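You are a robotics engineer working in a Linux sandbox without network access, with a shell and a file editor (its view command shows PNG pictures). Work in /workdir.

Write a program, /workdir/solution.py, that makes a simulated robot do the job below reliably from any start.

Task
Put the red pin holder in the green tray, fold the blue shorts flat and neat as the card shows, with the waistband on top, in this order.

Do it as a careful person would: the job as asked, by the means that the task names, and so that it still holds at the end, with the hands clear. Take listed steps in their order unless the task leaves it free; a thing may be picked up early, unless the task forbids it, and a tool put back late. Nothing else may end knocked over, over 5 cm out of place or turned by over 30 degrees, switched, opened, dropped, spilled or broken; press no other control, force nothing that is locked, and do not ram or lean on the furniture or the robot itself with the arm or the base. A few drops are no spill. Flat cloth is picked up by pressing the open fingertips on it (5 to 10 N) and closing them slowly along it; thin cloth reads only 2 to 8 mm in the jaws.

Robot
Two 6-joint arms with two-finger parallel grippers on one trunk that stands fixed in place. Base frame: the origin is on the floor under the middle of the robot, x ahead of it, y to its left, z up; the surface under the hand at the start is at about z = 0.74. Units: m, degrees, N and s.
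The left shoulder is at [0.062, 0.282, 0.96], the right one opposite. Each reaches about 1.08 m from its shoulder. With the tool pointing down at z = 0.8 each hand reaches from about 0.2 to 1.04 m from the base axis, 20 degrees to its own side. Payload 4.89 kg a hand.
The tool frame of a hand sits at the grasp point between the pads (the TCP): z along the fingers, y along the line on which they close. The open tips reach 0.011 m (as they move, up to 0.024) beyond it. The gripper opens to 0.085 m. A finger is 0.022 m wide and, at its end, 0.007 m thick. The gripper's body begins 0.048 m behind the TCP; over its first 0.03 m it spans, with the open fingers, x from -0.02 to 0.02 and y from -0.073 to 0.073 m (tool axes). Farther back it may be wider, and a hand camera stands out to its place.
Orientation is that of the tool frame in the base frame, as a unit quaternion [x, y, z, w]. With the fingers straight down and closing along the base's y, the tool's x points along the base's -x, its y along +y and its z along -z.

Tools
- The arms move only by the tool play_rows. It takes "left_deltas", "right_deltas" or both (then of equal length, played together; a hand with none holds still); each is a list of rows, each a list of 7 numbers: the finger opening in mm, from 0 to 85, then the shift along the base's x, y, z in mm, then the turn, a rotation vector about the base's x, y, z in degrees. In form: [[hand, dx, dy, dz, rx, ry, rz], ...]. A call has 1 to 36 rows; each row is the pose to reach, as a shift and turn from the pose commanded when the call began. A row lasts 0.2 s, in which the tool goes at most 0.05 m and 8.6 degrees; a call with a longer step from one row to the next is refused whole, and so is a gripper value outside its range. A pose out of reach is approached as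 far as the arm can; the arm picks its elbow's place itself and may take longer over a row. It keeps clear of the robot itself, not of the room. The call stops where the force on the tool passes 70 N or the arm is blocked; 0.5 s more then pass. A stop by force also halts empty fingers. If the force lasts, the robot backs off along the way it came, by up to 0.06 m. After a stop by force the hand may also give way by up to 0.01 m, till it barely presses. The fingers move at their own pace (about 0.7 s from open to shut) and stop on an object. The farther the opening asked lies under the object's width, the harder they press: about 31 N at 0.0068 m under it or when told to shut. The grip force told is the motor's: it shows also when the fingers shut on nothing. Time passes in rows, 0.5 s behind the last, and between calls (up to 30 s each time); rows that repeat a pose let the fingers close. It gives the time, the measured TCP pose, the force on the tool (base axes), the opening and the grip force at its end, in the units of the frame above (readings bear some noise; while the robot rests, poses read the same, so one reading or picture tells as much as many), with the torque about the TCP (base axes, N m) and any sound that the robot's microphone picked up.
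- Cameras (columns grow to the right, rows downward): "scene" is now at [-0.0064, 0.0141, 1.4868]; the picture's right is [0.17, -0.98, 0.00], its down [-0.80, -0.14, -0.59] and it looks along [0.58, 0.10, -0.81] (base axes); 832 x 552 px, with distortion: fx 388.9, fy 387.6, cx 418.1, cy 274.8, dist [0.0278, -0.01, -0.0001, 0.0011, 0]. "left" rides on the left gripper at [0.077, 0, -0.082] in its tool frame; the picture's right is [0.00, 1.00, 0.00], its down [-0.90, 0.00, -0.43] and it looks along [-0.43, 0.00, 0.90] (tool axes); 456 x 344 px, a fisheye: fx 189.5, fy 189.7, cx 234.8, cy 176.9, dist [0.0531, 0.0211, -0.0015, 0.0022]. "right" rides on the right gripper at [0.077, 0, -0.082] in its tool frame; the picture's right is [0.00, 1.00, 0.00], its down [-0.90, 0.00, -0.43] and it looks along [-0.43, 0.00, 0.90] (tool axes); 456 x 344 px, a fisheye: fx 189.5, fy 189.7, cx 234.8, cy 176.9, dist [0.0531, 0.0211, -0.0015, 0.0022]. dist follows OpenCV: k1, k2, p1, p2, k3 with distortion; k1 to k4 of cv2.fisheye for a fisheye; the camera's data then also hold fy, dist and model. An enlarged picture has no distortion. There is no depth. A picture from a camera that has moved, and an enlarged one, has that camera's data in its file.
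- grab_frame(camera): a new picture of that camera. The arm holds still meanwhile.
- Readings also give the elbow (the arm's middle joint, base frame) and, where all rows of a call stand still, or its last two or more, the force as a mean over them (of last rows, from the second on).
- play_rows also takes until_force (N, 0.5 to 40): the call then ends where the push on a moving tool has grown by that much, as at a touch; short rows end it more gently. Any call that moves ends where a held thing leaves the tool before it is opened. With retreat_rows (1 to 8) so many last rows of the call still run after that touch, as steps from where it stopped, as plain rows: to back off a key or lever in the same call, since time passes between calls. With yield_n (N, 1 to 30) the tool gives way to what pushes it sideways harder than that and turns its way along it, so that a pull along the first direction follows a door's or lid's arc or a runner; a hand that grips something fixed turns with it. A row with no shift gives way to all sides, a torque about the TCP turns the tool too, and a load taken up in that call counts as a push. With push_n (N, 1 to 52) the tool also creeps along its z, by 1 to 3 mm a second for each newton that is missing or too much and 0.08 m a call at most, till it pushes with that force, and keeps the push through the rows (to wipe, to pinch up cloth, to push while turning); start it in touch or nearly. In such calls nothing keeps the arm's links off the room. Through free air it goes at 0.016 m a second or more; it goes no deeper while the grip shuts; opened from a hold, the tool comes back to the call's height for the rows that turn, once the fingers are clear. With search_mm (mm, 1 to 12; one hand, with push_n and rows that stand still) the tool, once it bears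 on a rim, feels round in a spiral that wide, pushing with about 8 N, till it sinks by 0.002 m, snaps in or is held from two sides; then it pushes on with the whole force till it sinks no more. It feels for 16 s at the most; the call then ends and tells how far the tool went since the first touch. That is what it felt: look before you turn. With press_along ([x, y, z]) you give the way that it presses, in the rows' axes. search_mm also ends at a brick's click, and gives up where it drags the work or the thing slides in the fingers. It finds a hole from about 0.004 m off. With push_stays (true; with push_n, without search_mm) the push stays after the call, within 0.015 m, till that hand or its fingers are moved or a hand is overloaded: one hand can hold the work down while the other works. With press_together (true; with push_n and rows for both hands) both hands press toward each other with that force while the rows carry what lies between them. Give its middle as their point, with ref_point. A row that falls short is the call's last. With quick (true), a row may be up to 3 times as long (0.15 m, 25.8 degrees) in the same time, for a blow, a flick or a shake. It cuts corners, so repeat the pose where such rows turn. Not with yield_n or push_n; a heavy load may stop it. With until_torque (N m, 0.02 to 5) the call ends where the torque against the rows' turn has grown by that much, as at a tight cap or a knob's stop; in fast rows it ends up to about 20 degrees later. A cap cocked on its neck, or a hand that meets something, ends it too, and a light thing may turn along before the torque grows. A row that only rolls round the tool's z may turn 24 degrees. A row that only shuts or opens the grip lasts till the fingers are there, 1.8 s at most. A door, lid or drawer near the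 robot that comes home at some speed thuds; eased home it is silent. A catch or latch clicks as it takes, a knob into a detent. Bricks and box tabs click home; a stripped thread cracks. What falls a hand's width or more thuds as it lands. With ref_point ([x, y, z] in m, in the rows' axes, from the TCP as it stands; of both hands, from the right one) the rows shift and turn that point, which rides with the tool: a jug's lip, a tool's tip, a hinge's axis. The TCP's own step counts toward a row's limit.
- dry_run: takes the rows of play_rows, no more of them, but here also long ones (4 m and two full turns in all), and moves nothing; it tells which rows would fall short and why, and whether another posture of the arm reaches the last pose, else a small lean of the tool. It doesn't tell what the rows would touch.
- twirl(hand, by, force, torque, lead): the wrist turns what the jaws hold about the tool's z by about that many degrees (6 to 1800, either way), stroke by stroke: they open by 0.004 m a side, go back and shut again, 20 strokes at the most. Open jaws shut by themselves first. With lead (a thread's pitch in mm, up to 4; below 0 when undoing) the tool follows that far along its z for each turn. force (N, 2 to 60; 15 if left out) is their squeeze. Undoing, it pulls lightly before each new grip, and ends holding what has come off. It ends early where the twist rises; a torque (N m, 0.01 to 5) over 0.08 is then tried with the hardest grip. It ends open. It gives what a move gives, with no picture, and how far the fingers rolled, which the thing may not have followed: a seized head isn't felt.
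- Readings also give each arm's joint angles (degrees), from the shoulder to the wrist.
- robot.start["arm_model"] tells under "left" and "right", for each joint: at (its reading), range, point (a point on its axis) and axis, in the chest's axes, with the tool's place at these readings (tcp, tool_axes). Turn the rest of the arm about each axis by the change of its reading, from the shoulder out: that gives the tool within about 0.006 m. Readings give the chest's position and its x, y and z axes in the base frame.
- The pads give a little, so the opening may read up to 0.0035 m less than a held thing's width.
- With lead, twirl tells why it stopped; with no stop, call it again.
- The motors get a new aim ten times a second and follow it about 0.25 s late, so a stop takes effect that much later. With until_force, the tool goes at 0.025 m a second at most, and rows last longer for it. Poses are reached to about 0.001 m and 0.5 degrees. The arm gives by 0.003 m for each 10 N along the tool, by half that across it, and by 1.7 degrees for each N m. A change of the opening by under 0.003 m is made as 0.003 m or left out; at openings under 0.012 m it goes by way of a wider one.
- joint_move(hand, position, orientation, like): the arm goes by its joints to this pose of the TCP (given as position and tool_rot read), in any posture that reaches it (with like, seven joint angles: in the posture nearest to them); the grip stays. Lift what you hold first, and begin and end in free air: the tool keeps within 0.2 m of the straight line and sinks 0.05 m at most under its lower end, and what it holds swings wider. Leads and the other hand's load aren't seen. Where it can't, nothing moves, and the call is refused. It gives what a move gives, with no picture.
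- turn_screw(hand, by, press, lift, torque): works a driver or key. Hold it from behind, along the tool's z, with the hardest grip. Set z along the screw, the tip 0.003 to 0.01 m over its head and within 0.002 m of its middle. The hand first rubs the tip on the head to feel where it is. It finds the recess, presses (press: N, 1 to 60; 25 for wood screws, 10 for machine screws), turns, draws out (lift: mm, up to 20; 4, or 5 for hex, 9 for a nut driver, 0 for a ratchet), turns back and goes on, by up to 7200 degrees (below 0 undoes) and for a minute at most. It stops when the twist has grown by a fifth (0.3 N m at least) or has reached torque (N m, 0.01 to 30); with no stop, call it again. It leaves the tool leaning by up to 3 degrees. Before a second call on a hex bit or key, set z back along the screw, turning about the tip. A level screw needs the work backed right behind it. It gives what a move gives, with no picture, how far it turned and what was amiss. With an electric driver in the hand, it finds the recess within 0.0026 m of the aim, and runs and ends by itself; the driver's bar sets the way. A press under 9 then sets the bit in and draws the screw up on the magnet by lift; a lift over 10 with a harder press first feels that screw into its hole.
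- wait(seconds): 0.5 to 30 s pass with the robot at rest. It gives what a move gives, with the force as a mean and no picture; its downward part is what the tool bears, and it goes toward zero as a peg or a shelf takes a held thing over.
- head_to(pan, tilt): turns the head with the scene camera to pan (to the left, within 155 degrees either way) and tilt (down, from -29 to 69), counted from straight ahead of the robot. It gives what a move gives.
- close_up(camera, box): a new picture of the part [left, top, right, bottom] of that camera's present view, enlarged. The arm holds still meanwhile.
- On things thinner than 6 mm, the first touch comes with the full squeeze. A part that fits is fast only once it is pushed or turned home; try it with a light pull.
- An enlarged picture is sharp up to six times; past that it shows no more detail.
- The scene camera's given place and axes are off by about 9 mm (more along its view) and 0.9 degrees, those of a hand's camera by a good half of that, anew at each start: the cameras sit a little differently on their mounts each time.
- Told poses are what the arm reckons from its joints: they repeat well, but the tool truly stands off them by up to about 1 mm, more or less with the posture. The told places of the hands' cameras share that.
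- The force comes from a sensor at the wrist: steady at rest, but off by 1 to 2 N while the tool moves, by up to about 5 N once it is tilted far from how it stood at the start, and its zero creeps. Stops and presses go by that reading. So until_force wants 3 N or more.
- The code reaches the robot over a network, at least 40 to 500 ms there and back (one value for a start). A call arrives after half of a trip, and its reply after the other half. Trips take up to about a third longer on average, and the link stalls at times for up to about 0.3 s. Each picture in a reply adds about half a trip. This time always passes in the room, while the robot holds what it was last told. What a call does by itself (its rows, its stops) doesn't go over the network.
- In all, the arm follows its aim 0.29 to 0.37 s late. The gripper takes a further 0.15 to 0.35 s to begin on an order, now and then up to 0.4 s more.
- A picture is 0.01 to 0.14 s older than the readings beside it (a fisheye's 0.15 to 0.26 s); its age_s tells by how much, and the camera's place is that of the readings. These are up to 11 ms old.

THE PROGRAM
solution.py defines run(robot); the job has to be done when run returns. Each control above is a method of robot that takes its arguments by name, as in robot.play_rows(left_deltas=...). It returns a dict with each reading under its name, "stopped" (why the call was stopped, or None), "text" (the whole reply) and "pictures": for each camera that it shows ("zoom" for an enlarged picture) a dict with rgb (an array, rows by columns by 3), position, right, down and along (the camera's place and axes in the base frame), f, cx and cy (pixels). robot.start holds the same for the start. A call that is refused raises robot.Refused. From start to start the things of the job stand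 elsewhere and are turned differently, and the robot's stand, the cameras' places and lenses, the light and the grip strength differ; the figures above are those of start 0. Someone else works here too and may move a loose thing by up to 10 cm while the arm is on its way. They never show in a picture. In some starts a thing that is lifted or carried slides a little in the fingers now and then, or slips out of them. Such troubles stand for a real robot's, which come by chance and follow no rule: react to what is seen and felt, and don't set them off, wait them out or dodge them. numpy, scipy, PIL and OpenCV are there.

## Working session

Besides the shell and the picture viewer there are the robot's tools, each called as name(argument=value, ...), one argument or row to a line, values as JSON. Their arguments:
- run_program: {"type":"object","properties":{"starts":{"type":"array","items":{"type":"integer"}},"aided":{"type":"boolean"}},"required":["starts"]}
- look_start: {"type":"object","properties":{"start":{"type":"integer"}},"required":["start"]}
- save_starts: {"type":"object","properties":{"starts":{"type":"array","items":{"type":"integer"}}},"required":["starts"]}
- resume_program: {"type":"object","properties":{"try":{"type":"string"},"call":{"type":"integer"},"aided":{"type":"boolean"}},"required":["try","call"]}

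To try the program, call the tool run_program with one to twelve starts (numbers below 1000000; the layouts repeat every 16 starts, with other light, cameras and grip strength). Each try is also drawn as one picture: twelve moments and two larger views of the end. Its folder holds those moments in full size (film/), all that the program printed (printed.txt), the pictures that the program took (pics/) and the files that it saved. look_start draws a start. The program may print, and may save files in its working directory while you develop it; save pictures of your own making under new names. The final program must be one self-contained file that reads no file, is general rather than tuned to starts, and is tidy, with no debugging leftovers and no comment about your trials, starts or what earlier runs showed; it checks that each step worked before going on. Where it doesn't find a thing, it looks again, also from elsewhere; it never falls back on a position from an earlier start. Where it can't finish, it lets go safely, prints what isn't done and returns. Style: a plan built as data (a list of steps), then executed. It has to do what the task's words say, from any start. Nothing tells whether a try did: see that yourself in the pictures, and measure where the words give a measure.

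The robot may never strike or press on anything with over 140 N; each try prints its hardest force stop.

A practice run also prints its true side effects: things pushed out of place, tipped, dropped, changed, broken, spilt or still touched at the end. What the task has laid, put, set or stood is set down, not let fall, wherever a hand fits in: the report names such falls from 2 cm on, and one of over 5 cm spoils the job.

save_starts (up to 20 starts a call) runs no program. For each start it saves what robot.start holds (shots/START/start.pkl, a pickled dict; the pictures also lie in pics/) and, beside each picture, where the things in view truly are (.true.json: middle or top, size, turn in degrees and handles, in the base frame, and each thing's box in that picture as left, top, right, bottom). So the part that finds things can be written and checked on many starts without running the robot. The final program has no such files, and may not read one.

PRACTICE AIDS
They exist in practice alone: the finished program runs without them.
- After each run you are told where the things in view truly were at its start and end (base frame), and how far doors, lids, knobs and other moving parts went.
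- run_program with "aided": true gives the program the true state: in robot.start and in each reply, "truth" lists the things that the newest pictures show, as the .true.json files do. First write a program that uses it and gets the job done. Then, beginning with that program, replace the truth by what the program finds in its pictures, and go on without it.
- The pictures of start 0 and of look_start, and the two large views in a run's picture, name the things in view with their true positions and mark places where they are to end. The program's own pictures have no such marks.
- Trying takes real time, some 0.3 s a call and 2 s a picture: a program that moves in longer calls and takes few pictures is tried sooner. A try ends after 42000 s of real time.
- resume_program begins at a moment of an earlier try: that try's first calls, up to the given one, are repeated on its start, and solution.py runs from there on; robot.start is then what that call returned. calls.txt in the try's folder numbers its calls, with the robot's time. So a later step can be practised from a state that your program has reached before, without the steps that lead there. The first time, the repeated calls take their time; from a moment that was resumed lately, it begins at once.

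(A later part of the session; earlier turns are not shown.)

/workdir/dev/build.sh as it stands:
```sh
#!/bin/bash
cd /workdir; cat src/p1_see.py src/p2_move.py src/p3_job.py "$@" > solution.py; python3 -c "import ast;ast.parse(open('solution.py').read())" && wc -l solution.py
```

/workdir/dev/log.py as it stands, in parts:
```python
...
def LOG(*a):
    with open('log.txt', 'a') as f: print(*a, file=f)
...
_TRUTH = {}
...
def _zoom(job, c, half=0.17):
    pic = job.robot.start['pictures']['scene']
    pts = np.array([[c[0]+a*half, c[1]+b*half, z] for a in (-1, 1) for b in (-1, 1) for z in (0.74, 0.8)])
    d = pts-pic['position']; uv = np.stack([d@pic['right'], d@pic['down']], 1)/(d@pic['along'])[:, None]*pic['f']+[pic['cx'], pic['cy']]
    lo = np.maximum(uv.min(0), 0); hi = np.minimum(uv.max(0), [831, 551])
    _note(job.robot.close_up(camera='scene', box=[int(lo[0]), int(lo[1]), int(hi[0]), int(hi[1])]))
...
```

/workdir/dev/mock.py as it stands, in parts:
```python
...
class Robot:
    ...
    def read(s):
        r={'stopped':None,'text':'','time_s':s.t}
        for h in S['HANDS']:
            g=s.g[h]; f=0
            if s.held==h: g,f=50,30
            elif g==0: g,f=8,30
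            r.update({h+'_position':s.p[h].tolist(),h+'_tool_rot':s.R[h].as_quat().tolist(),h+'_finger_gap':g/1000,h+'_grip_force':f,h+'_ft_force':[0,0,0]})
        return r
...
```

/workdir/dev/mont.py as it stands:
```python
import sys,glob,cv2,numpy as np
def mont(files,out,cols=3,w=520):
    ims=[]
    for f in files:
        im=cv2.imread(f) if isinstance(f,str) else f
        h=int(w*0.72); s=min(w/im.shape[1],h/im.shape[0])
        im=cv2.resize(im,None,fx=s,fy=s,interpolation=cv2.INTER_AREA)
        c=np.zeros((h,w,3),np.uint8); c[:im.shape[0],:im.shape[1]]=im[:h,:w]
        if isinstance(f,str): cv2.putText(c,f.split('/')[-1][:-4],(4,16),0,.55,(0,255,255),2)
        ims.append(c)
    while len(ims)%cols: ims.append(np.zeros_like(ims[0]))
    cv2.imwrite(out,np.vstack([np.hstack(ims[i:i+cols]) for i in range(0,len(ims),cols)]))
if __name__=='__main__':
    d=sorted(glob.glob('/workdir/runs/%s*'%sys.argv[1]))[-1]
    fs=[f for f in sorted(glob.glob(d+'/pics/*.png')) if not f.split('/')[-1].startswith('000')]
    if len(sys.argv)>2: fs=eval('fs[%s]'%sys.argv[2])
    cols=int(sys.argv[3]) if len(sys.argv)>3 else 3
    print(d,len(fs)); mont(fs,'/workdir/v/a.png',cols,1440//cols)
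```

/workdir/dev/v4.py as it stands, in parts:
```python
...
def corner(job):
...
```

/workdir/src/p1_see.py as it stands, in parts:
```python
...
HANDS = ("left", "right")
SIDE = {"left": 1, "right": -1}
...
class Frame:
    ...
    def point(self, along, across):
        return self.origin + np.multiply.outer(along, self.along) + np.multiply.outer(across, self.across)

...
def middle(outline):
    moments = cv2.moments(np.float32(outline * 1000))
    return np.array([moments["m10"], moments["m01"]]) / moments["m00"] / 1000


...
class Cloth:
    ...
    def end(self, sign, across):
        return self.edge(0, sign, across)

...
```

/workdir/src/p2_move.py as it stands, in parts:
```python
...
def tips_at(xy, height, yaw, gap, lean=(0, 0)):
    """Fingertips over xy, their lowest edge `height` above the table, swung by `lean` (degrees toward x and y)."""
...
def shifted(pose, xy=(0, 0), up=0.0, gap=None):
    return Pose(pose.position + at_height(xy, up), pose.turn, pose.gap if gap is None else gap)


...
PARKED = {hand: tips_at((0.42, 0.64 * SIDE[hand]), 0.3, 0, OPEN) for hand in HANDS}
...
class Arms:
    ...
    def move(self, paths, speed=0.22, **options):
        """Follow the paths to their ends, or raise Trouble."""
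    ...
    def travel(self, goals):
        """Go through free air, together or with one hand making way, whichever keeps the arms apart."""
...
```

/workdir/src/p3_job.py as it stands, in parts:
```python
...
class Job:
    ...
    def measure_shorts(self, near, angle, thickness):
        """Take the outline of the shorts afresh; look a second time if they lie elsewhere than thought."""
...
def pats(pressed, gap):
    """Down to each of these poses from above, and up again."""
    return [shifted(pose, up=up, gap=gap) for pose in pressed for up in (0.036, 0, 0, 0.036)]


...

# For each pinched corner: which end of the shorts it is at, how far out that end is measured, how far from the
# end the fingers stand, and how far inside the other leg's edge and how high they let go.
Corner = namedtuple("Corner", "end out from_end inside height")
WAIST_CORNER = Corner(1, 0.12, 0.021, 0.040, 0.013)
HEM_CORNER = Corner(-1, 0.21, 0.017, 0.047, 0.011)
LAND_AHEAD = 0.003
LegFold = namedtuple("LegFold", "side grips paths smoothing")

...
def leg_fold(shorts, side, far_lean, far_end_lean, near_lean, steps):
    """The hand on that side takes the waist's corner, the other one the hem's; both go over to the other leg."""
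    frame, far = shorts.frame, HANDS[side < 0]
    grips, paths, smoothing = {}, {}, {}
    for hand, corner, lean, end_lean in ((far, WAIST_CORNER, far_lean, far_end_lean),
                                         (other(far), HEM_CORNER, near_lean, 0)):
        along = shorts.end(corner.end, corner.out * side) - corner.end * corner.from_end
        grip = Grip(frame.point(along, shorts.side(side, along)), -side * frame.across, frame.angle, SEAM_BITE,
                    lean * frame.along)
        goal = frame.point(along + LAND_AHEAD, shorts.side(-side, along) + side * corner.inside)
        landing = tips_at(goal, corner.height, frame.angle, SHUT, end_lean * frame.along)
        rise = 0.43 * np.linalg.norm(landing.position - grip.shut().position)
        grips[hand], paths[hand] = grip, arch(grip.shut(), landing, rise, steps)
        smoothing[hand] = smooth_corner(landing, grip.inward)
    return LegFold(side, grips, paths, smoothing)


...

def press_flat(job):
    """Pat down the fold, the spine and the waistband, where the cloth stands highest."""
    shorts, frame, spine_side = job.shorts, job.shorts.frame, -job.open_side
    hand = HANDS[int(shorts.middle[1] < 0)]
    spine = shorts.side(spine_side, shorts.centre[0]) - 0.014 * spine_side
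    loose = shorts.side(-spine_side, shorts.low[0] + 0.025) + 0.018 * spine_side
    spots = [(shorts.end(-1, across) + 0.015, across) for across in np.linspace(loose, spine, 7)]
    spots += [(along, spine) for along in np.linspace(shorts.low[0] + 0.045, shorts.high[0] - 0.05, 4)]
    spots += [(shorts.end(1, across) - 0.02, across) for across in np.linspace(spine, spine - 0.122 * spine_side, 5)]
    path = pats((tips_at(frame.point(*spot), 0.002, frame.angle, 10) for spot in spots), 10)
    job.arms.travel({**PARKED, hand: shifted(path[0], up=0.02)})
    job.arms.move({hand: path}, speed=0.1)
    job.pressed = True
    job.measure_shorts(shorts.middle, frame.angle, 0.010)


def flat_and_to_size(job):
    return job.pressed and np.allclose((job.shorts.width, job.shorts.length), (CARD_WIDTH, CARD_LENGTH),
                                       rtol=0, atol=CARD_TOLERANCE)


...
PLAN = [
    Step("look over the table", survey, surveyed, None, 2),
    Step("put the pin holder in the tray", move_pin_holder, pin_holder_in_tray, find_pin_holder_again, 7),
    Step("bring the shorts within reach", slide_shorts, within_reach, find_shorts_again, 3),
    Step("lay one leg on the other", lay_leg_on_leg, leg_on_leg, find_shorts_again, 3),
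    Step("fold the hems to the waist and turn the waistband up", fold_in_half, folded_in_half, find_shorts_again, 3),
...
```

```bash
cd /workdir; for s in 146 147 148 149 151 153 154 155 156 157 158 159; do echo $s $(grep "leg fold" runs/014_start$s/log.txt | tail -1) $(grep "lay_leg_on_leg>pinch>rub" runs/014_start$s/log.txt | sed 's/\[[^]]*\] F/F/g; s/lay_leg_on_leg>pinch>//; s/real [0-9]*//') "carry" $(grep "lay_leg_on_leg>carry" runs/014_start$s/log.txt | sed 's/\[[^]]*\] F/F/g; s/lay_leg_on_leg>.*real [0-9]*//'); done; cat runs/014_start149/calls.txt | sed -n 30,70p | cut -c1-150; ls runs/014_start149/pics/*.png | xargs -n1 basename | tr '\n' ' '
```

```text
146 leg fold (1, 0, 0, 0) rub t=92.4 | l F[-2.2, 2.3, 6.6] g4.8/29 | r F[1.5, 1.0, 6.7] g3.6/29 carry | l F[-2.1, 0.5, 4.7] g4.8/29 | r F[0.8, 0.8, 4.7] g3.6/29
147 leg fold (-1, 0, 20, 0) rub t=72.8 | r F[-1.2, -0.2, 10.1] g7.3/22 | l F[1.4, -2.2, 7.1] g3.2/24 carry | r F[-0.6, 0.4, 2.1] g7.3/22 | l F[0.7, -1.0, 2.5] g3.2/24
148 leg fold (1, 0, 0, 0) rub t=65.3 | l F[-0.4, 2.8, 6.6] g5.1/17 | r F[0.3, 1.1, 6.2] g3.5/27 carry | l F[-1.3, 0.2, 3.6] g5.1/16 | r F[1.2, 1.0, 4.4] g3.5/27
149 leg fold (-1, 20, 20, 20) rub t=76.8 | r F[0.5, -2.7, 6.2] g5.6/5 | l F[0.3, -1.1, 6.8] g2.8/15 carry | r F[0.3, 0.1, 2.0] g5.6/5 | l F[2.5, -1.0, 3.6] g2.8/15
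151 leg fold (-1, 0, 30, 0) rub t=75.4 | r F[-0.8, -2.6, 7.4] g8.4/8 | l F[0.4, -2.1, 6.7] g3.2/38 carry | r F[-0.1, 1.4, 1.2] g8.4/8 | l F[-0.5, -0.9, 3.7] g3.2/38
153 leg fold (-1, 0, 0, 0) rub t=59.6 | r F[-0.4, -2.3, 6.3] g7.9/17 | l F[2.7, -0.5, 8.0] g3.6/20 carry | r F[-1.2, 0.3, 0.5] g7.9/16 | l F[0.2, -1.4, 3.0] g3.6/19
154 leg fold (-1, 10, 30, 10) rub t=112.4 | r F[-2.0, -3.2, 8.8] g5.5/13 | l F[1.8, -1.3, 5.7] g3.6/31 carry | r F[-2.5, 0.3, 1.1] g5.3/32 | l F[1.1, -1.5, 5.3] g3.6/32
155 leg fold (1, 0, 0, 0) rub t=93.5 | l F[-1.6, 3.3, 6.5] g4.4/30 | r F[0.2, 1.7, 6.1] g3.6/24 carry | l F[-2.5, 1.1, 4.9] g4.4/31 | r F[1.0, 1.5, 3.4] g3.6/25
156 leg fold (-1, 0, 0, 0) rub t=83.2 | r F[-0.9, -2.9, 6.6] g8.8/8 | l F[1.8, -1.6, 6.0] g6.4/3 carry | r F[-0.5, -0.8, 0.2] g8.4/7 | l F[-0.2, -2.1, 4.9] g3.2/28
157 leg fold (1, 0, 10, 0) rub t=59.1 | l F[-1.6, 2.3, 6.1] g4.8/21 | r F[0.1, 1.4, 8.0] g3.6/20 carry | l F[-1.7, 0.0, 2.0] g4.8/22 | r F[0.3, 1.3, 4.9] g3.6/20
158 leg fold (1, 0, 20, 0) rub t=74.6 | l F[-1.1, 3.1, 6.3] g7.0/12 | r F[1.9, 1.9, 6.6] g4.3/2 carry | l F[-1.3, 0.4, 0.6] g6.6/11 | r F[0.2, -0.4, 0.2] g4.7/3
159 leg fold (1, 10, 20, 20) rub t=82.3 | l F[-1.1, 2.8, 6.3] g4.6/20 | r F[-0.3, 2.3, 8.4] g3.4/21 carry | l F[-0.3, -0.4, 1.7] g4.6/21 | r F[-1.1, 1.5, 9.2] g4.2/21
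30 52.1 s play_rows
31 52.3 s grab_frame
32 52.6 s grab_frame
33 56.8 s play_rows
34 56.9 s grab_frame
35 57.2 s grab_frame
36 58.7 s play_rows
37 61.9 s play_rows
38 63.1 s play_rows
39 66.3 s play_rows
40 66.5 s grab_frame
41 66.8 s grab_frame
42 71.2 s play_rows
43 71.4 s grab_frame
44 71.7 s grab_frame
45 73.2 s play_rows
46 76.8 s play_rows
47 82.4 s play_rows
48 88.4 s play_rows
49 91.6 s play_rows
50 91.8 s grab_frame
51 92.1 s grab_frame
52 93.6 s play_rows
53 93.8 s grab_frame
54 94.0 s grab_frame
55 95.5 s play_rows
56 105.5 s play_rows
57 108.9 s play_rows
58 112.8 s play_rows
59 115.7 s play_rows
60 117.3 s play_rows
61 117.5 s grab_frame
62 117.8 s grab_frame
63 118.1 s close_up
64 122.0 s play_rows
65 128.5 s play_rows
66 134.9 s play_rows
67 141.1 s play_rows
68 147.3 s play_rows
69 151.2 s play_rows
70 151.4 s grab_frame
000_left.png 000_right.png 000_scene.png 003_scene.png 004_left.png 005_right.png 007_left.png 008_right.png 011_right.png 012_scene.png 022_right.png 023_scene.png 026_left.png 027_scene.png 033_left.png 034_scene.png 038_left.png 039_scene.png 041_left.png 042_right.png 049_left.png 050_right.png 052_left.png 054_right.png 063_left.png 064_right.png 067_left.png 068_right.png 077_left.png 078_right.png 079_zoom.png 089_left.png 090_right.png 091_zoom.png 095_zoom.png 099_zoom.png 105_zoom.png 108_zoom.png 
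```

```bash
cd /workdir/dev; python3 -c "
from mont import mont
p='/workdir/runs/014_start149/pics/'
mont([p+n for n in ('052_left.png','054_right.png','063_left.png','064_right.png','067_left.png','068_right.png')],'/workdir/v/a.png',3,520)"; sed -n '/== lay/,/== fold/p' ../runs/014_start149/log.txt | grep "  T"
```

```text
    T [[0.555, 0.131, 0.746], [0.559, -0.31, 0.744], [0.914, -0.222, 0.749], [0.918, 0.032, 0.751]] neck [0.918, -0.111, 0.742] top 0.763
    T [[0.555, 0.131, 0.746], [0.564, 0.087, 0.75], [0.918, -0.003, 0.757], [0.918, 0.033, 0.75]] neck [0.919, -0.104, 0.752] top 0.775
    T [[0.555, 0.131, 0.744], [0.562, 0.097, 0.751], [0.914, 0.023, 0.767], [0.918, 0.036, 0.748]] neck [0.919, -0.105, 0.75] top 0.771
```

View /workdir/v/a.png

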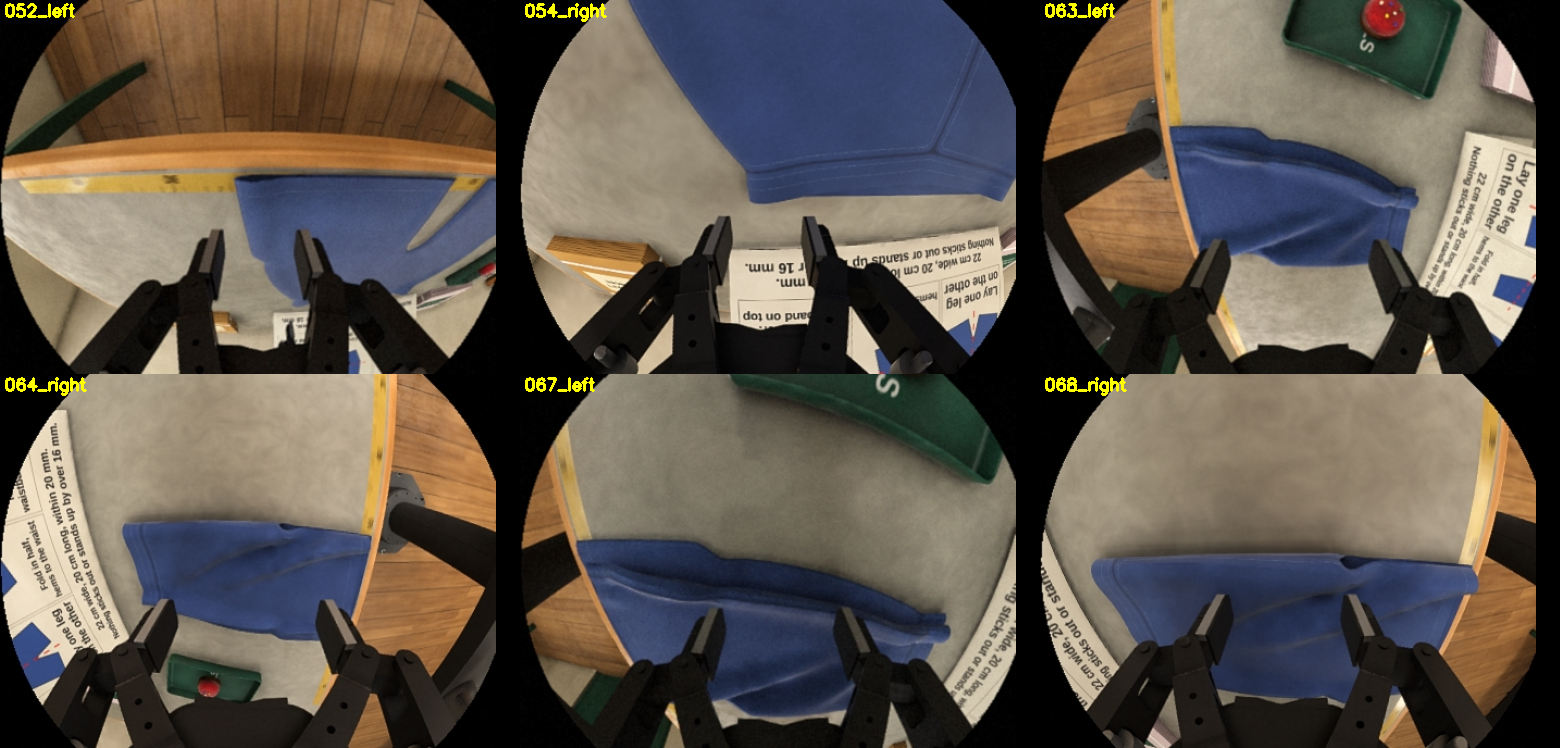

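```bash
cd /workdir; cat > dev/bite.py <<'E'
import sys,glob,re,json,numpy as np
for d in sorted(glob.glob('/workdir/runs/%s*'%sys.argv[1]),key=lambda s:int(s.split('start')[-1])):
    L=open(d+'/log.txt').read().split('\n'); st={}; T=None; choice=None
    for i,l in enumerate(L):
        if l.startswith('    T'): T=json.loads(l[6:l.index(' neck')])
        if 'leg fold' in l and 'lay' not in st: choice=l.split('fold')[1]
        for key,pat in (('down','lay_leg_on_leg>pinch>move'),('pinch','lay_leg_on_leg>pinch>rub'),('carry','lay_leg_on_leg>carry_cloth'),('lay','lay_leg_on_leg t=')):
            if l.startswith(pat):
                T2=T
                for m in L[i+1:i+2]:
                    if m.startswith('    T'): T2=json.loads(m[6:m.index(' neck')])
                hands=[(json.loads(a),float(g),float(f)) for a,g,f in re.findall(r'\| \w (\[[^]]*\]) F\[[^]]*\] g([\d.]+)/(\d+)',l)]
                if len(hands)==2: st[key]=(np.array(T2),sorted(hands,key=lambda h:h[0][0]))
    if 'lay' not in st: continue
    side=int(choice.strip(' ()').split(',')[0]); ht,wt,hb,wb=(0,3,1,2) if side>0 else (1,2,0,3)
    out=d[-3:]+choice.ljust(18)
    for name,k,c,b in (('hem',0,ht,hb),('waist',1,wt,wb)):
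        f=lambda key:'%+3.0f,%+3.0f,%2.0f'%(1000*(st[key][0][c][0]-st[key][1][k][0][0]),1000*side*(st[key][0][c][1]-st[key][1][k][0][1]),1000*(st[key][0][c][2]-.74))
        out+='| %s down %s pinch %s g%.1f/%2.0f carry %s end %+3.0f z%2.0f '%(name,f('down'),f('pinch'),*st['pinch'][1][k][1:],f('carry'),-1000*side*(st['lay'][0][c][1]-st['lay'][0][b][1]),1000*(st['lay'][0][c][2]-.74))
    print(out)
E
python3 dev/bite.py 014; python3 dev/bite.py 013; python3 dev/bite.py 011
```

```text
146 (1, 0, 0, 0)     | hem down -17,+18, 6 pinch -13, +1, 9 g3.6/29 carry -13, +1,15 end  +3 z15 | waist down +18,+16,11 pinch +13, +1,10 g4.8/29 carry +12, +2,17 end  -8 z21 
147 (-1, 0, 20, 0)   | hem down -17,+18, 6 pinch -12, +0,16 g3.2/24 carry -12, +0,22 end  -7 z14 | waist down +22,+18, 8 pinch +17, +0,10 g7.3/22 carry +22, +1,25 end -17 z26 
148 (1, 0, 0, 0)     | hem down -15,+19, 6 pinch -12, +1,14 g3.5/27 carry -13, +1,19 end  +4 z12 | waist down +18,+14,10 pinch +12, +2, 9 g5.1/17 carry +12, +2,17 end -15 z21 
149 (-1, 20, 20, 20) | hem down  -7,+18, 5 pinch  -2, +1, 4 g2.8/15 carry -10, +0,10 end -34 z11 | waist down +29,+16, 7 pinch +26, +3, 9 g5.6/ 5 carry +26, +3,17 end -13 z27 
151 (-1, 0, 30, 0)   | hem down -16,+15, 8 pinch -13, +0,13 g3.2/38 carry -13, -0,20 end  -4 z15 | waist down +18,+17, 8 pinch +17, +2, 9 g8.4/ 8 carry +22, +3,29 end -12 z27 
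153 (-1, 0, 0, 0)    | hem down -19,+17, 6 pinch -15, +1,15 g3.6/20 carry -15, +1,21 end  -2 z16 | waist down +19,+17, 7 pinch +17, +2, 9 g7.9/17 carry +17, +2,16 end -12 z22 
154 (-1, 10, 30, 10) | hem down -12,+19, 6 pinch -14, +1, 9 g3.6/31 carry -16, +1,18 end  +4 z15 | waist down +25,+17, 6 pinch +23, +1, 4 g5.5/13 carry +29, +1,21 end -12 z28 
155 (1, 0, 0, 0)     | hem down -18,+19, 5 pinch -20, +2, 9 g3.6/24 carry -20, +1,15 end  -1 z15 | waist down +16,+17,10 pinch +11, +2, 9 g4.4/30 carry +11, +1,15 end  -8 z21 
156 (-1, 0, 0, 0)    | hem down -16,+16, 6 pinch -11, +2,13 g6.4/ 3 carry -11, +1,20 end  -2 z17 | waist down +24,+16, 7 pinch +19, +3,10 g8.8/ 8 carry +19, +2,16 end -14 z22 
157 (1, 0, 10, 0)    | hem down -17,+18, 6 pinch -14, +1,14 g3.6/20 carry -14, +1,20 end  +2 z13 | waist down +18,+16,11 pinch +13, +2,10 g4.8/21 carry +15, +1,21 end -13 z21 
158 (1, 0, 20, 0)    | hem down -16,+17, 6 pinch -12, +1,16 g4.3/ 2 carry -12, +1,21 end -11 z18 | waist down +16,+15,10 pinch +12, +3,10 g7.0/12 carry +18, +2,22 end -19 z22 
159 (1, 10, 20, 20)  | hem down  -9,+18, 6 pinch -10, +1, 9 g3.4/21 carry -16, +2,20 end  +8 z13 | waist down +22,+14,11 pinch +18, +2,11 g4.6/20 carry +21, +1,24 end -11 z24 Traceback (most recent call last):
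  File "/workdir/dev/bite.py", line 19, in <module>
    out+='| %s down %s pinch %s g%.1f/%2.0f carry %s end %+3.0f z%2.0f '%(name,f('down'),f('pinch'),*st['pinch'][1][k][1:],f('carry'),-1000*side*(st['lay'][0][c][1]-st['lay'][0][b][1]),1000*(st['lay'][0][c][2]-.74))
                                                                                         ~^^^^^^^^^
  File "/workdir/dev/bite.py", line 18, in <lambda>
    f=lambda key:'%+3.0f,%+3.0f,%2.0f'%(1000*(st[key][0][c][0]-st[key][1][k][0][0]),1000*side*(st[key][0][c][1]-st[key][1][k][0][1]),1000*(st[key][0][c][2]-.74))
                                              ~~^^^^^
KeyError: 'pinch'
```

```bash
cd /workdir; cp -r src src_014; python3 - <<'E'
p='src/p3_job.py'; s=open(p).read()
s=s.replace('''# For each pinched corner: which end of the shorts it is at, how far out that end is measured, how far from the
# end the fingers stand, and how far inside the other leg's edge and how high they let go.
Corner = namedtuple("Corner", "end out from_end inside height")
WAIST_CORNER = Corner(1, 0.12, 0.021, 0.040, 0.013)
HEM_CORNER = Corner(-1, 0.21, 0.017, 0.047, 0.011)
''','''# For each pinched corner: which end of the shorts it is at, how far out that end is measured, how far from the
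# end the fingers stand (upright, and leaning, when only their near edge bears), and how far inside the other
# leg's edge and how high they let go.
Corner = namedtuple("Corner", "end out from_end inside height")
WAIST_CORNER = Corner(1, 0.12, (0.021, 0.018), 0.034, 0.013)
HEM_CORNER = Corner(-1, 0.21, (0.017, 0.027), 0.047, 0.011)
''')
s=s.replace("- corner.end * corner.from_end\n","- corner.end * corner.from_end[lean > 0]\n")
old=s[s.index('def press_flat(job):'):s.index('def flat_and_to_size')]
new='''# Where the waistband is patted: back from the far end, and out from the spine.
WAISTBAND_SPOTS = [(0.022, 0.014), (0.026, 0.048), (0.026, 0.082),
                   (0.036, 0.112), (0.018, 0.112), (0.036, 0.132), (0.018, 0.132)]


def press_flat(job):
    """Pat down the fold, the spine and the waistband, where the cloth stands highest."""
    shorts, frame, outward = job.shorts, job.shorts.frame, job.open_side
    hand = HANDS[int(shorts.middle[1] < 0)]
    spine = shorts.side(-outward, shorts.centre[0])
    loose = shorts.side(outward, shorts.low[0] + 0.025)
    waist = shorts.end(1, spine + 0.03 * outward)
    spots = [(shorts.end(-1, across) + 0.015, across)
             for across in np.linspace(loose - 0.018 * outward, spine + 0.014 * outward, 7)]
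    spots += [(along, spine + 0.014 * outward) for along in np.linspace(shorts.low[0] + 0.045, waist - 0.05, 4)]
    spots += [(waist - back, spine + out * outward) for back, out in WAISTBAND_SPOTS]
    path = pats((tips_at(frame.point(*spot), 0.002, frame.angle, 10) for spot in spots), 10)
    job.arms.travel({**PARKED, hand: shifted(path[0], up=0.02)})
    job.arms.move({hand: path}, speed=0.1)
    job.pressed = True
    job.measure_shorts(shorts.middle, frame.angle, 0.010)


'''
s=s.replace(old,new); open(p,'w').write(s)
E
cat > dev/v6.py <<'E'
def _top(job, what):
    _zoom(job, job.shorts.middle, 0.13); t = _TRUTH['shorts']
    LOG('    pat', what, 'z', [round(1000 * (q[2] - .74)) for q in t['own_corners'][2:]], 'neck', round(1000 * (t['neck'][2] - .74)), 'top', round(1000 * (t['top_z'] - .74)))
_press = press_flat
def press_flat(job):
    _top(job, 'before'); _press(job); _top(job, 'after')
    shorts, frame, o = job.shorts, job.shorts.frame, job.open_side
    hand = HANDS[int(shorts.middle[1] < 0)]
    spine = shorts.side(-o, shorts.centre[0]); waist = shorts.end(1, spine + 0.03 * o)
    four = [(0.036, 0.112), (0.018, 0.112), (0.036, 0.132), (0.018, 0.132)]
    groups = {'hard': (four, -0.003, 0, 0, 1), 'long': (four[1::2], 0.002, 0, 10, 10),
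              'turned': ([(0.045, 0.125), (0.030, 0.125), (0.015, 0.125)], 0.002, 90 * SIDE[hand], 0, 1)}
    names = list(groups); k = (START // 16) % 3; names = names[k:] + names[:k]
    for name in names:
        spots, h, turn, gap, hold = groups[name]
        poses = [tips_at(frame.point(waist - b, spine + a * o), h, frame.angle - turn, gap) for b, a in spots]
        job.arms.travel({**PARKED, hand: shifted(poses[0], up=0.056)})
        path = [shifted(p, up=up) for p in poses for up in [0.036] + [0] * (hold + 1) + [0.036]]
        job.arms.move({hand: path[:-1]}, speed=0.1)
        job.arms.move({hand: [path[-1], shifted(path[-1], (0, .05 * SIDE[hand]), 0.08)]}, speed=0.12); _top(job, name)
PLAN[-1] = PLAN[-1]._replace(action=press_flat, tries=1)
E
dev/build.sh && timeout 550 python3 dev/mock.py 5 15 2>&1 | tail -8; dev/build.sh dev/log.py dev/v6.py
```

```text
1050 solution.py
   fold (-1, 10, 20, 20)
Done: the folded shorts are 0.228 m wide and 0.195 m long.
   sim 146 s, 43 calls, cpu 5.0 worst (0.009, ['move', 'carry_cloth', 'lay_leg_on_leg'], [0.57, -0.26, 0.86], [0.9, -0.21, 0.82]) x 0.587 0.782 edge 0.535 waist0 0.954
layout 15
   slide [-0.015 -0.022] -2
   fold (1, 0, 10, 10)
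Done: the folded shorts are 0.229 m wide and 0.193 m long.
   sim 146 s, 43 calls, cpu 4.4 worst (0.012, ['move', 'travel', 'pinch'], [0.86, 0.25, 0.81], [0.54, 0.33, 0.81]) x 0.541 0.737 edge 0.495 waist0 0.894
1152 solution.py
```

run_program(
  starts=[165,181,197,213,175,191,207,170,186,160,161,166],
  aided=true,
)

```text
start 165: the program ran to its end; ended at 153 s after 80 calls; force stops 0; side effects: none; picture: runs/015_start165/film.png
truly, at the start (base frame, m): red pin holder middle [0.879, -0.487, 0.758], turned -41.0 degrees; green tray top [0.83, 0.261, 0.744], turned -107.0 degrees; blue shorts middle [0.77, -0.152, 0.743], its own corners (two of the hem, then the upper outer ends) [[0.572, 0.074, 0.748], [0.607, -0.405, 0.748], [0.963, -0.286, 0.748], [0.941, 0.005, 0.752]], the middle of its top edge [0.953, -0.139, 0.742], 100% lying open; green tray middle [0.83, 0.261, 0.752], turned -107.0 degrees
truly, at the end (base frame, m): red pin holder middle [0.833, 0.262, 0.762], turned -40.0 degrees; green tray top [0.83, 0.261, 0.744], turned -107.0 degrees; blue shorts middle [0.73, 0.002, 0.748], its own corners (two of the hem, then the upper outer ends) [[0.568, 0.138, 0.743], [0.568, 0.074, 0.76], [0.892, 0.018, 0.766], [0.898, 0.023, 0.746]], the middle of its top edge [0.881, -0.112, 0.759], 45% lying open
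fold the hems to the waist and turn the waistband up: the fingers did not catch the cloth
fold the hems to the waist and turn the waistband up: the shorts lie neither leg on leg nor folded in half
fold the hems to the waist and turn the waistband up: the shorts lie neither leg on leg nor folded in half
Not done (it did not come out as it should): fold the hems to the waist and turn the waistband up; press the shorts flat, to the card's size
real 2274 s

start 181: the program ran to its end; ended at 192 s after 96 calls; force stops 0; side effects: none; picture: runs/015_start181/film.png
truly, at the start (base frame, m): red pin holder middle [0.879, -0.487, 0.758], turned -41.0 degrees; green tray top [0.83, 0.261, 0.744], turned -107.0 degrees; blue shorts middle [0.77, -0.152, 0.743], its own corners (two of the hem, then the upper outer ends) [[0.572, 0.074, 0.748], [0.607, -0.405, 0.748], [0.963, -0.286, 0.748], [0.941, 0.005, 0.752]], the middle of its top edge [0.953, -0.139, 0.742], 100% lying open; green tray middle [0.83, 0.261, 0.752], turned -107.0 degrees
truly, at the end (base frame, m): red pin holder middle [0.834, 0.262, 0.762], turned -40.0 degrees; green tray top [0.83, 0.261, 0.744], turned -107.0 degrees; blue shorts middle [0.679, -0.002, 0.749], its own corners (two of the hem, then the upper outer ends) [[0.791, 0.104, 0.748], [0.756, 0.116, 0.743], [0.762, 0.048, 0.765], [0.768, 0.044, 0.748]], the middle of its top edge [0.766, -0.094, 0.756], 31% lying open
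Done: the folded shorts are 0.223 m wide and 0.209 m long.
real 2201 s

start 197: the program ran to its end; ended at 102 s after 58 calls; force stops 0; side effects: none; picture: runs/015_start197/film.png
truly, at the start (base frame, m): red pin holder middle [0.879, -0.487, 0.758], turned -41.0 degrees; green tray top [0.83, 0.261, 0.744], turned -107.0 degrees; blue shorts middle [0.77, -0.152, 0.743], its own corners (two of the hem, then the upper outer ends) [[0.572, 0.074, 0.748], [0.607, -0.405, 0.748], [0.963, -0.286, 0.748], [0.941, 0.005, 0.752]], the middle of its top edge [0.953, -0.139, 0.742], 100% lying open; green tray middle [0.83, 0.261, 0.752], turned -107.0 degrees
truly, at the end (base frame, m): red pin holder middle [0.951, 0.519, 0.767], turned -30.0 degrees; blue shorts middle [0.914, 0.513, 0.756], its own corners (two of the hem, then the upper outer ends) [[0.699, 0.513, 0.744], [0.961, 0.325, 0.744], [0.951, 0.479, 0.758], [1.032, 0.53, 0.748]], the middle of its top edge [1.042, 0.516, 0.761], 44% lying open
bring the shorts within reach: the shorts have been moved
Not done (the left hand fell short of its goal): bring the shorts within reach; lay one leg on the other; fold the hems to the waist and turn the waistband up; press the shorts flat, to the card's size
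real 1082 s

start 213: the program ran to its end; ended at 189 s after 87 calls; force stops 0; side effects: none; picture: runs/015_start213/film.png
truly, at the start (base frame, m): red pin holder middle [0.879, -0.487, 0.758], turned -41.0 degrees; green tray top [0.83, 0.261, 0.744], turned -107.0 degrees; blue shorts middle [0.77, -0.152, 0.743], its own corners (two of the hem, then the upper outer ends) [[0.572, 0.074, 0.748], [0.607, -0.405, 0.748], [0.963, -0.286, 0.748], [0.941, 0.005, 0.752]], the middle of its top edge [0.953, -0.139, 0.742], 100% lying open; green tray middle [0.83, 0.261, 0.752], turned -107.0 degrees
truly, at the end (base frame, m): red pin holder middle [0.835, 0.262, 0.762], turned -41.0 degrees; green tray top [0.83, 0.261, 0.744], turned -107.0 degrees; blue shorts middle [0.658, -0.021, 0.749], its own corners (two of the hem, then the upper outer ends) [[0.774, 0.081, 0.747], [0.745, 0.071, 0.741], [0.739, 0.018, 0.766], [0.75, 0.021, 0.751]], the middle of its top edge [0.742, -0.116, 0.76], 30% lying open
Done: the folded shorts are 0.224 m wide and 0.201 m long.
real 2185 s

start 175: the program ran to its end; ended at 197 s after 87 calls; force stops 0; side effects: none; picture: runs/015_start175/film.png
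truly, at the start (base frame, m): red pin holder middle [0.884, -0.362, 0.758], turned 19.0 degrees; green tray top [0.705, 0.488, 0.744], turned -76.0 degrees; blue shorts middle [0.71, 0.141, 0.743], its own corners (two of the hem, then the upper outer ends) [[0.519, 0.373, 0.748], [0.539, -0.106, 0.748], [0.899, 0.001, 0.748], [0.886, 0.293, 0.752]], the middle of its top edge [0.893, 0.149, 0.742], 100% lying open; green tray middle [0.705, 0.488, 0.752], turned -76.0 degrees; folding card middle [1.042, 0.15, 0.873], turned -81.0 degrees
truly, at the end (base frame, m): red pin holder middle [0.71, 0.486, 0.762], turned 19.0 degrees; green tray top [0.705, 0.488, 0.744], turned -76.0 degrees; blue shorts middle [0.632, 0.007, 0.749], its own corners (two of the hem, then the upper outer ends) [[0.719, -0.11, 0.741], [0.735, -0.108, 0.754], [0.729, -0.025, 0.749], [0.71, -0.034, 0.762]], the middle of its top edge [0.713, 0.1, 0.761], 30% lying open; green tray middle [0.705, 0.488, 0.752], turned -76.0 degrees
Done: the folded shorts are 0.227 m wide and 0.195 m long.
real 2264 s

start 191: the program ran to its end; ended at 193 s after 94 calls; force stops 0; side effects: none; picture: runs/015_start191/film.png
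truly, at the start (base frame, m): red pin holder middle [0.884, -0.362, 0.758], turned 19.0 degrees; green tray top [0.705, 0.488, 0.744], turned -76.0 degrees; blue shorts middle [0.71, 0.141, 0.743], its own corners (two of the hem, then the upper outer ends) [[0.519, 0.373, 0.748], [0.539, -0.106, 0.748], [0.899, 0.001, 0.748], [0.886, 0.293, 0.752]], the middle of its top edge [0.893, 0.149, 0.742], 100% lying open; green tray middle [0.705, 0.488, 0.752], turned -76.0 degrees
truly, at the end (base frame, m): red pin holder middle [0.709, 0.486, 0.762], turned 18.0 degrees; green tray top [0.705, 0.488, 0.744], turned -76.0 degrees; blue shorts middle [0.604, 0.012, 0.749], its own corners (two of the hem, then the upper outer ends) [[0.701, -0.089, 0.742], [0.729, -0.076, 0.748], [0.699, -0.028, 0.749], [0.691, -0.019, 0.766]], the middle of its top edge [0.681, 0.117, 0.757], 30% lying open; green tray middle [0.705, 0.488, 0.752], turned -76.0 degrees
lay one leg on the other: the shorts have been moved
Done: the folded shorts are 0.221 m wide and 0.204 m long.
real 2230 s

start 207: the program ran to its end; ended at 187 s after 87 calls; force stops 0; side effects: none; picture: runs/015_start207/film.png
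truly, at the start (base frame, m): red pin holder middle [0.884, -0.362, 0.758], turned 19.0 degrees; green tray top [0.705, 0.488, 0.744], turned -76.0 degrees; blue shorts middle [0.71, 0.141, 0.743], its own corners (two of the hem, then the upper outer ends) [[0.519, 0.373, 0.748], [0.539, -0.106, 0.748], [0.899, 0.001, 0.748], [0.886, 0.293, 0.752]], the middle of its top edge [0.893, 0.149, 0.742], 100% lying open; green tray middle [0.705, 0.488, 0.752], turned -76.0 degrees
truly, at the end (base frame, m): red pin holder middle [0.709, 0.49, 0.762], turned 18.0 degrees; green tray top [0.705, 0.488, 0.744], turned -76.0 degrees; blue shorts middle [0.626, 0.017, 0.749], its own corners (two of the hem, then the upper outer ends) [[0.707, -0.086, 0.741], [0.745, -0.09, 0.746], [0.717, -0.037, 0.751], [0.711, -0.014, 0.764]], the middle of its top edge [0.71, 0.112, 0.748], 31% lying open; green tray middle [0.705, 0.488, 0.752], turned -76.0 degrees
Done: the folded shorts are 0.222 m wide and 0.210 m long.
real 2205 s

start 170: the program ran to its end; ended at 212 s after 87 calls; force stops 0; side effects: none; picture: runs/015_start170/film.png
truly, at the start (base frame, m): red pin holder middle [0.933, -0.275, 0.758], turned -171.0 degrees; green tray top [0.823, 0.359, 0.744], turned -81.0 degrees; blue shorts middle [0.823, -0.012, 0.743], its own corners (two of the hem, then the upper outer ends) [[0.642, 0.228, 0.748], [0.642, -0.252, 0.748], [1.006, -0.16, 0.748], [1.005, 0.132, 0.752]], the middle of its top edge [1.006, -0.012, 0.742], 100% lying open; green tray middle [0.823, 0.359, 0.752], turned -81.0 degrees
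truly, at the end (base frame, m): red pin holder middle [0.828, 0.361, 0.762], turned -171.0 degrees; green tray top [0.823, 0.359, 0.744], turned -81.0 degrees; blue shorts middle [0.676, -0.006, 0.749], its own corners (two of the hem, then the upper outer ends) [[0.779, 0.116, 0.751], [0.76, 0.101, 0.741], [0.754, 0.029, 0.766], [0.769, 0.037, 0.75]], the middle of its top edge [0.761, -0.105, 0.755], 31% lying open
Done: the folded shorts are 0.228 m wide and 0.201 m long.
real 2257 s

start 186: the program ran to its end; ended at 184 s after 87 calls; force stops 0; side effects: none; picture: runs/015_start186/film.png
truly, at the start (base frame, m): red pin holder middle [0.933, -0.275, 0.758], turned -171.0 degrees; green tray top [0.823, 0.359, 0.744], turned -81.0 degrees; blue shorts middle [0.823, -0.012, 0.743], its own corners (two of the hem, then the upper outer ends) [[0.642, 0.228, 0.748], [0.642, -0.252, 0.748], [1.006, -0.16, 0.748], [1.005, 0.132, 0.752]], the middle of its top edge [1.006, -0.012, 0.742], 100% lying open; green tray middle [0.823, 0.359, 0.752], turned -81.0 degrees
truly, at the end (base frame, m): red pin holder middle [0.825, 0.36, 0.762], turned -171.0 degrees; green tray top [0.823, 0.359, 0.744], turned -81.0 degrees; blue shorts middle [0.671, 0.073, 0.749], its own corners (two of the hem, then the upper outer ends) [[0.788, 0.178, 0.747], [0.758, 0.189, 0.745], [0.752, 0.107, 0.766], [0.76, 0.116, 0.75]], the middle of its top edge [0.754, -0.027, 0.758], 30% lying open
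Done: the folded shorts are 0.225 m wide and 0.206 m long.
real 2155 s

start 160: the program ran to its end; ended at 157 s after 70 calls; force stops 0; side effects: none; picture: runs/015_start160/film.png
truly, at the start (base frame, m): red pin holder middle [0.605, -0.266, 0.758], turned -45.0 degrees; green tray top [0.486, 0.463, 0.744], turned -79.0 degrees; blue shorts middle [0.547, 0.08, 0.743], its own corners (two of the hem, then the upper outer ends) [[0.366, 0.32, 0.748], [0.365, -0.16, 0.748], [0.729, -0.068, 0.748], [0.729, 0.224, 0.752]], the middle of its top edge [0.73, 0.08, 0.742], 100% lying open; green tray middle [0.486, 0.463, 0.752], turned -79.0 degrees; folding card middle [0.881, 0.085, 0.873], turned -89.0 degrees
truly, at the end (base frame, m): red pin holder middle [0.49, 0.461, 0.762], turned -45.0 degrees; green tray top [0.486, 0.463, 0.744], turned -79.0 degrees; blue shorts middle [0.483, -0.028, 0.749], its own corners (two of the hem, then the upper outer ends) [[0.561, -0.15, 0.745], [0.586, -0.145, 0.75], [0.574, -0.074, 0.749], [0.567, -0.064, 0.765]], the middle of its top edge [0.573, 0.069, 0.756], 30% lying open; green tray middle [0.486, 0.463, 0.752], turned -79.0 degrees
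Done: the folded shorts are 0.224 m wide and 0.197 m long.
real 2112 s

start 161: the program ran to its end; ended at 160 s after 70 calls; force stops 0; side effects: none; picture: runs/015_start161/film.png
truly, at the start (base frame, m): red pin holder middle [0.81, -0.385, 0.758], turned 114.0 degrees; green tray top [0.689, 0.296, 0.744], turned -57.0 degrees; blue shorts middle [0.584, -0.073, 0.743], its own corners (two of the hem, then the upper outer ends) [[0.414, 0.175, 0.748], [0.392, -0.304, 0.748], [0.759, -0.229, 0.748], [0.773, 0.063, 0.752]], the middle of its top edge [0.767, -0.082, 0.742], 100% lying open; green tray middle [0.689, 0.296, 0.752], turned -57.0 degrees; paper bag pack middle [0.985, -0.51, 0.755], turned -88.0 degrees; folding card middle [0.936, -0.073, 0.873], turned -84.0 degrees
truly, at the end (base frame, m): red pin holder middle [0.692, 0.293, 0.762], turned 114.0 degrees; green tray top [0.689, 0.296, 0.744], turned -57.0 degrees; blue shorts middle [0.51, 0.036, 0.749], its own corners (two of the hem, then the upper outer ends) [[0.636, 0.123, 0.751], [0.606, 0.136, 0.741], [0.598, 0.075, 0.767], [0.606, 0.076, 0.751]], the middle of its top edge [0.592, -0.067, 0.756], 31% lying open
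Done: the folded shorts are 0.223 m wide and 0.209 m long.
real 2079 s

start 166: the program ran to its end; ended at 172 s after 82 calls; force stops 0; side effects: none; picture: runs/015_start166/film.png
truly, at the start (base frame, m): red pin holder middle [0.709, -0.415, 0.758], turned 62.0 degrees; green tray top [0.629, 0.328, 0.744], turned -98.0 degrees; blue shorts middle [0.548, -0.04, 0.743], its own corners (two of the hem, then the upper outer ends) [[0.342, 0.179, 0.748], [0.394, -0.298, 0.748], [0.746, -0.167, 0.748], [0.713, 0.123, 0.752]], the middle of its top edge [0.73, -0.02, 0.742], 100% lying open; green tray middle [0.629, 0.328, 0.752], turned -98.0 degrees; paper bag pack middle [0.935, -0.46, 0.755], turned -88.0 degrees
truly, at the end (base frame, m): red pin holder middle [0.634, 0.327, 0.762], turned 68.0 degrees; green tray top [0.629, 0.328, 0.744], turned -98.0 degrees; blue shorts middle [0.452, 0.05, 0.749], its own corners (two of the hem, then the upper outer ends) [[0.572, 0.152, 0.747], [0.536, 0.164, 0.742], [0.536, 0.084, 0.765], [0.543, 0.093, 0.749]], the middle of its top edge [0.533, -0.054, 0.752], 31% lying open
Done: the folded shorts are 0.228 m wide and 0.207 m long.
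real 2085 s
```

```bash
cd /workdir; sed -n '/== bring/,$p' runs/015_start197/log.txt | cut -c1-250; echo; sed -n '/== bring/,/== fold/p' runs/015_start191/log.txt | cut -c1-200 | head -24
```

```text
== bring the shorts within reach
slide_shorts>travel>move t=75.0 real 1011 | l [0.6157, 0.0068, 0.8215] F[0.6, 0.3, -0.3] g50.3/0 | r [0.6406, -0.3334, 0.8214] F[-1.6, 0.1, 0.2] g50.0/0 
    drift [0.056 0.   ]
let_go t=77.5 real 1019 | l [0.6155, 0.0067, 0.8301] F[0.5, 0.1, -0.6] g70.4/0 | r [0.6407, -0.334, 0.8297] F[0.0, 0.2, 0.0] g70.0/0 
find_shorts_again>measure_shorts>look_down_on>travel>move t=81.1 real 1027 | l [0.7664, -0.0727, 0.9306] F[0.4, 0.1, -0.2] g85.2/0 | r [0.7782, -0.2322, 0.931] F[0.3, 0.9, 0.0] g85.2/0 
find_shorts_again>measure_shorts>search>look_wide>move t=85.6 real 1039 | l [0.7643, -0.0714, 1.048] F[0.3, -0.3, 0.1] g85.2/0 | r [0.778, -0.2311, 1.0589] F[-0.3, 0.7, 0.3] g85.2/0 ['left hand out of reach, approached as far as the arm can: row 3 (r
find_shorts_again>measure_shorts>search>look_wide>travel>move t=89.2 real 1047 | l [0.6006, 0.2999, 1.0602] F[0.9, -0.2, -0.1] g85.2/0 | r [0.6004, -0.3006, 1.0613] F[-0.2, 1.0, 0.4] g85.2/0 
find_shorts_again>measure_shorts>look_down_on>travel>move t=94.6 real 1063 | l [0.7788, 0.4696, 0.9826] F[0.4, -0.2, -0.4] g85.2/0 | r [0.7706, 0.1046, 0.987] F[0.4, 0.9, 0.5] g85.2/0 ['right hand out of reach, approached as far as the arm can: row 1
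    state: hem [ 0.588 -0.166] 4.2 edge 0.55 pin [0.95283107 0.52135659] true [0.951, 0.519, 0.767] tray [0.96218584 0.53661928] true [1.025, 0.626, 0.752]
let_go t=96.7 real 1068 | l [0.7788, 0.4696, 0.9825] F[0.4, -0.1, -0.5] g85.2/0 | r [0.7706, 0.1046, 0.9872] F[0.0, 0.8, 0.5] g85.2/0 
 t=101.6 real 1080 | l [0.4197, 0.6403, 1.0508] F[0.9, 0.1, -0.2] g85.2/0 | r [0.4194, -0.6399, 1.0505] F[-0.4, 0.5, -0.5] g85.2/0 

== bring the shorts within reach
slide_shorts>travel>move t=52.4 real 152 | l [0.5608, 0.3042, 0.8215] F[0.5, 0.7, -0.6] g50.4/0 | r [0.5738, -0.0359, 0.8212] F[0.3, -0.3, -0.1] g50.4/0 
    drift [0. 0.]
slide_shorts>move t=53.9 real 161 | l [0.561, 0.3034, 0.7691] F[0.1, 0.0, -0.2] g50.4/0 | r [0.5744, -0.036, 0.7684] F[0.1, -0.2, -0.1] g50.4/0 
slide_shorts t=56.4 real 214 | l [0.5411, 0.2822, 0.7639] F[1.7, 1.4, 4.5] g50.4/1 | r [0.5416, -0.0574, 0.7634] F[0.2, 0.3, 3.5] g50.4/1 
    T [[0.502, 0.354, 0.747], [0.504, -0.127, 0.746], [0.867, -0.031, 0.747], [0.865, 0.261, 0.751]] neck [0.867, 0.117, 0.742] top 0.759
slide_shorts>move t=57.5 real 232 | l [0.5402, 0.2818, 0.8121] F[0.4, 0.6, 0.0] g50.4/0 | r [0.54, -0.0581, 0.811] F[-0.3, -0.1, -0.2] g50.4/0 
    T [[0.501, 0.354, 0.746], [0.504, -0.127, 0.746], [0.867, -0.031, 0.747], [0.865, 0.261, 0.751]] neck [0.867, 0.117, 0.742] top 0.759
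slide_shorts>measure_shorts>look_down_on>travel>move t=60.6 real 239 | l [0.6853, 0.1921, 0.9305] F[-0.1, 0.3, -0.6] g85.2/0 | r [0.6859, 0.0324, 0.9314] F[-0.2, -0.3, -0.4] g85.2/0 
    seen: middle [0.685 0.114] angle 0.3 width 0.478 length 0.369 area 0.1403
    leg fold (1, 0, 10, 10)
    state: hem [0.5   0.113] 0.2 edge 0.49750000000000005 pin [0.7095146  0.48582994] true [0.709, 0.486, 0.762] tray [0.7067647  0.48669112] true [0.705, 0.488, 0.752]
== lay one leg on the other
    leg fold (1, 0, 10, 10)
    leg fold (1, 0, 10, 10)
lay_leg_on_leg>pinch>travel>move t=66.6 real 255 | l [0.845, 0.2459, 0.8066] F[0.6, -0.6, -0.5] g43.9/0 | r [0.5239, 0.3349, 0.8081] F[0.6, -0.2, -0.1] g43.9/0 
    drift [-0.02   0.008]
let_go t=68.8 real 266 | l [0.8453, 0.2458, 0.831] F[-0.1, 0.0, -1.1] g64.0/0 | r [0.5239, 0.3346, 0.83] F[0.4, -0.1, -0.4] g64.0/0 
find_shorts_again>measure_shorts>look_down_on>travel>move t=74.4 real 281 | l [0.6846, 0.1935, 0.93] F[1.5, 0.5, -0.7] g84.8/0 | r [0.6853, 0.0339, 0.9308] F[-0.1, 0.2, -0.1] g85.2/0 
    seen: middle [0.685 0.114] angle 0.4 width 0.475 length 0.363 area 0.1371
    leg fold (1, 0, 10, 10)
    leg fold (1, 0, 10, 10)
lay_leg_on_leg>pinch>travel>move t=80.3 real 300 | l [0.8422, 0.2459, 0.8071] F[0.6, -0.2, 0.1] g43.9/0 | r [0.5268, 0.3329, 0.8094] F[0.6, 0.0, 0.1] g43.6/0 
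    drift [-0.004  0.004]
```

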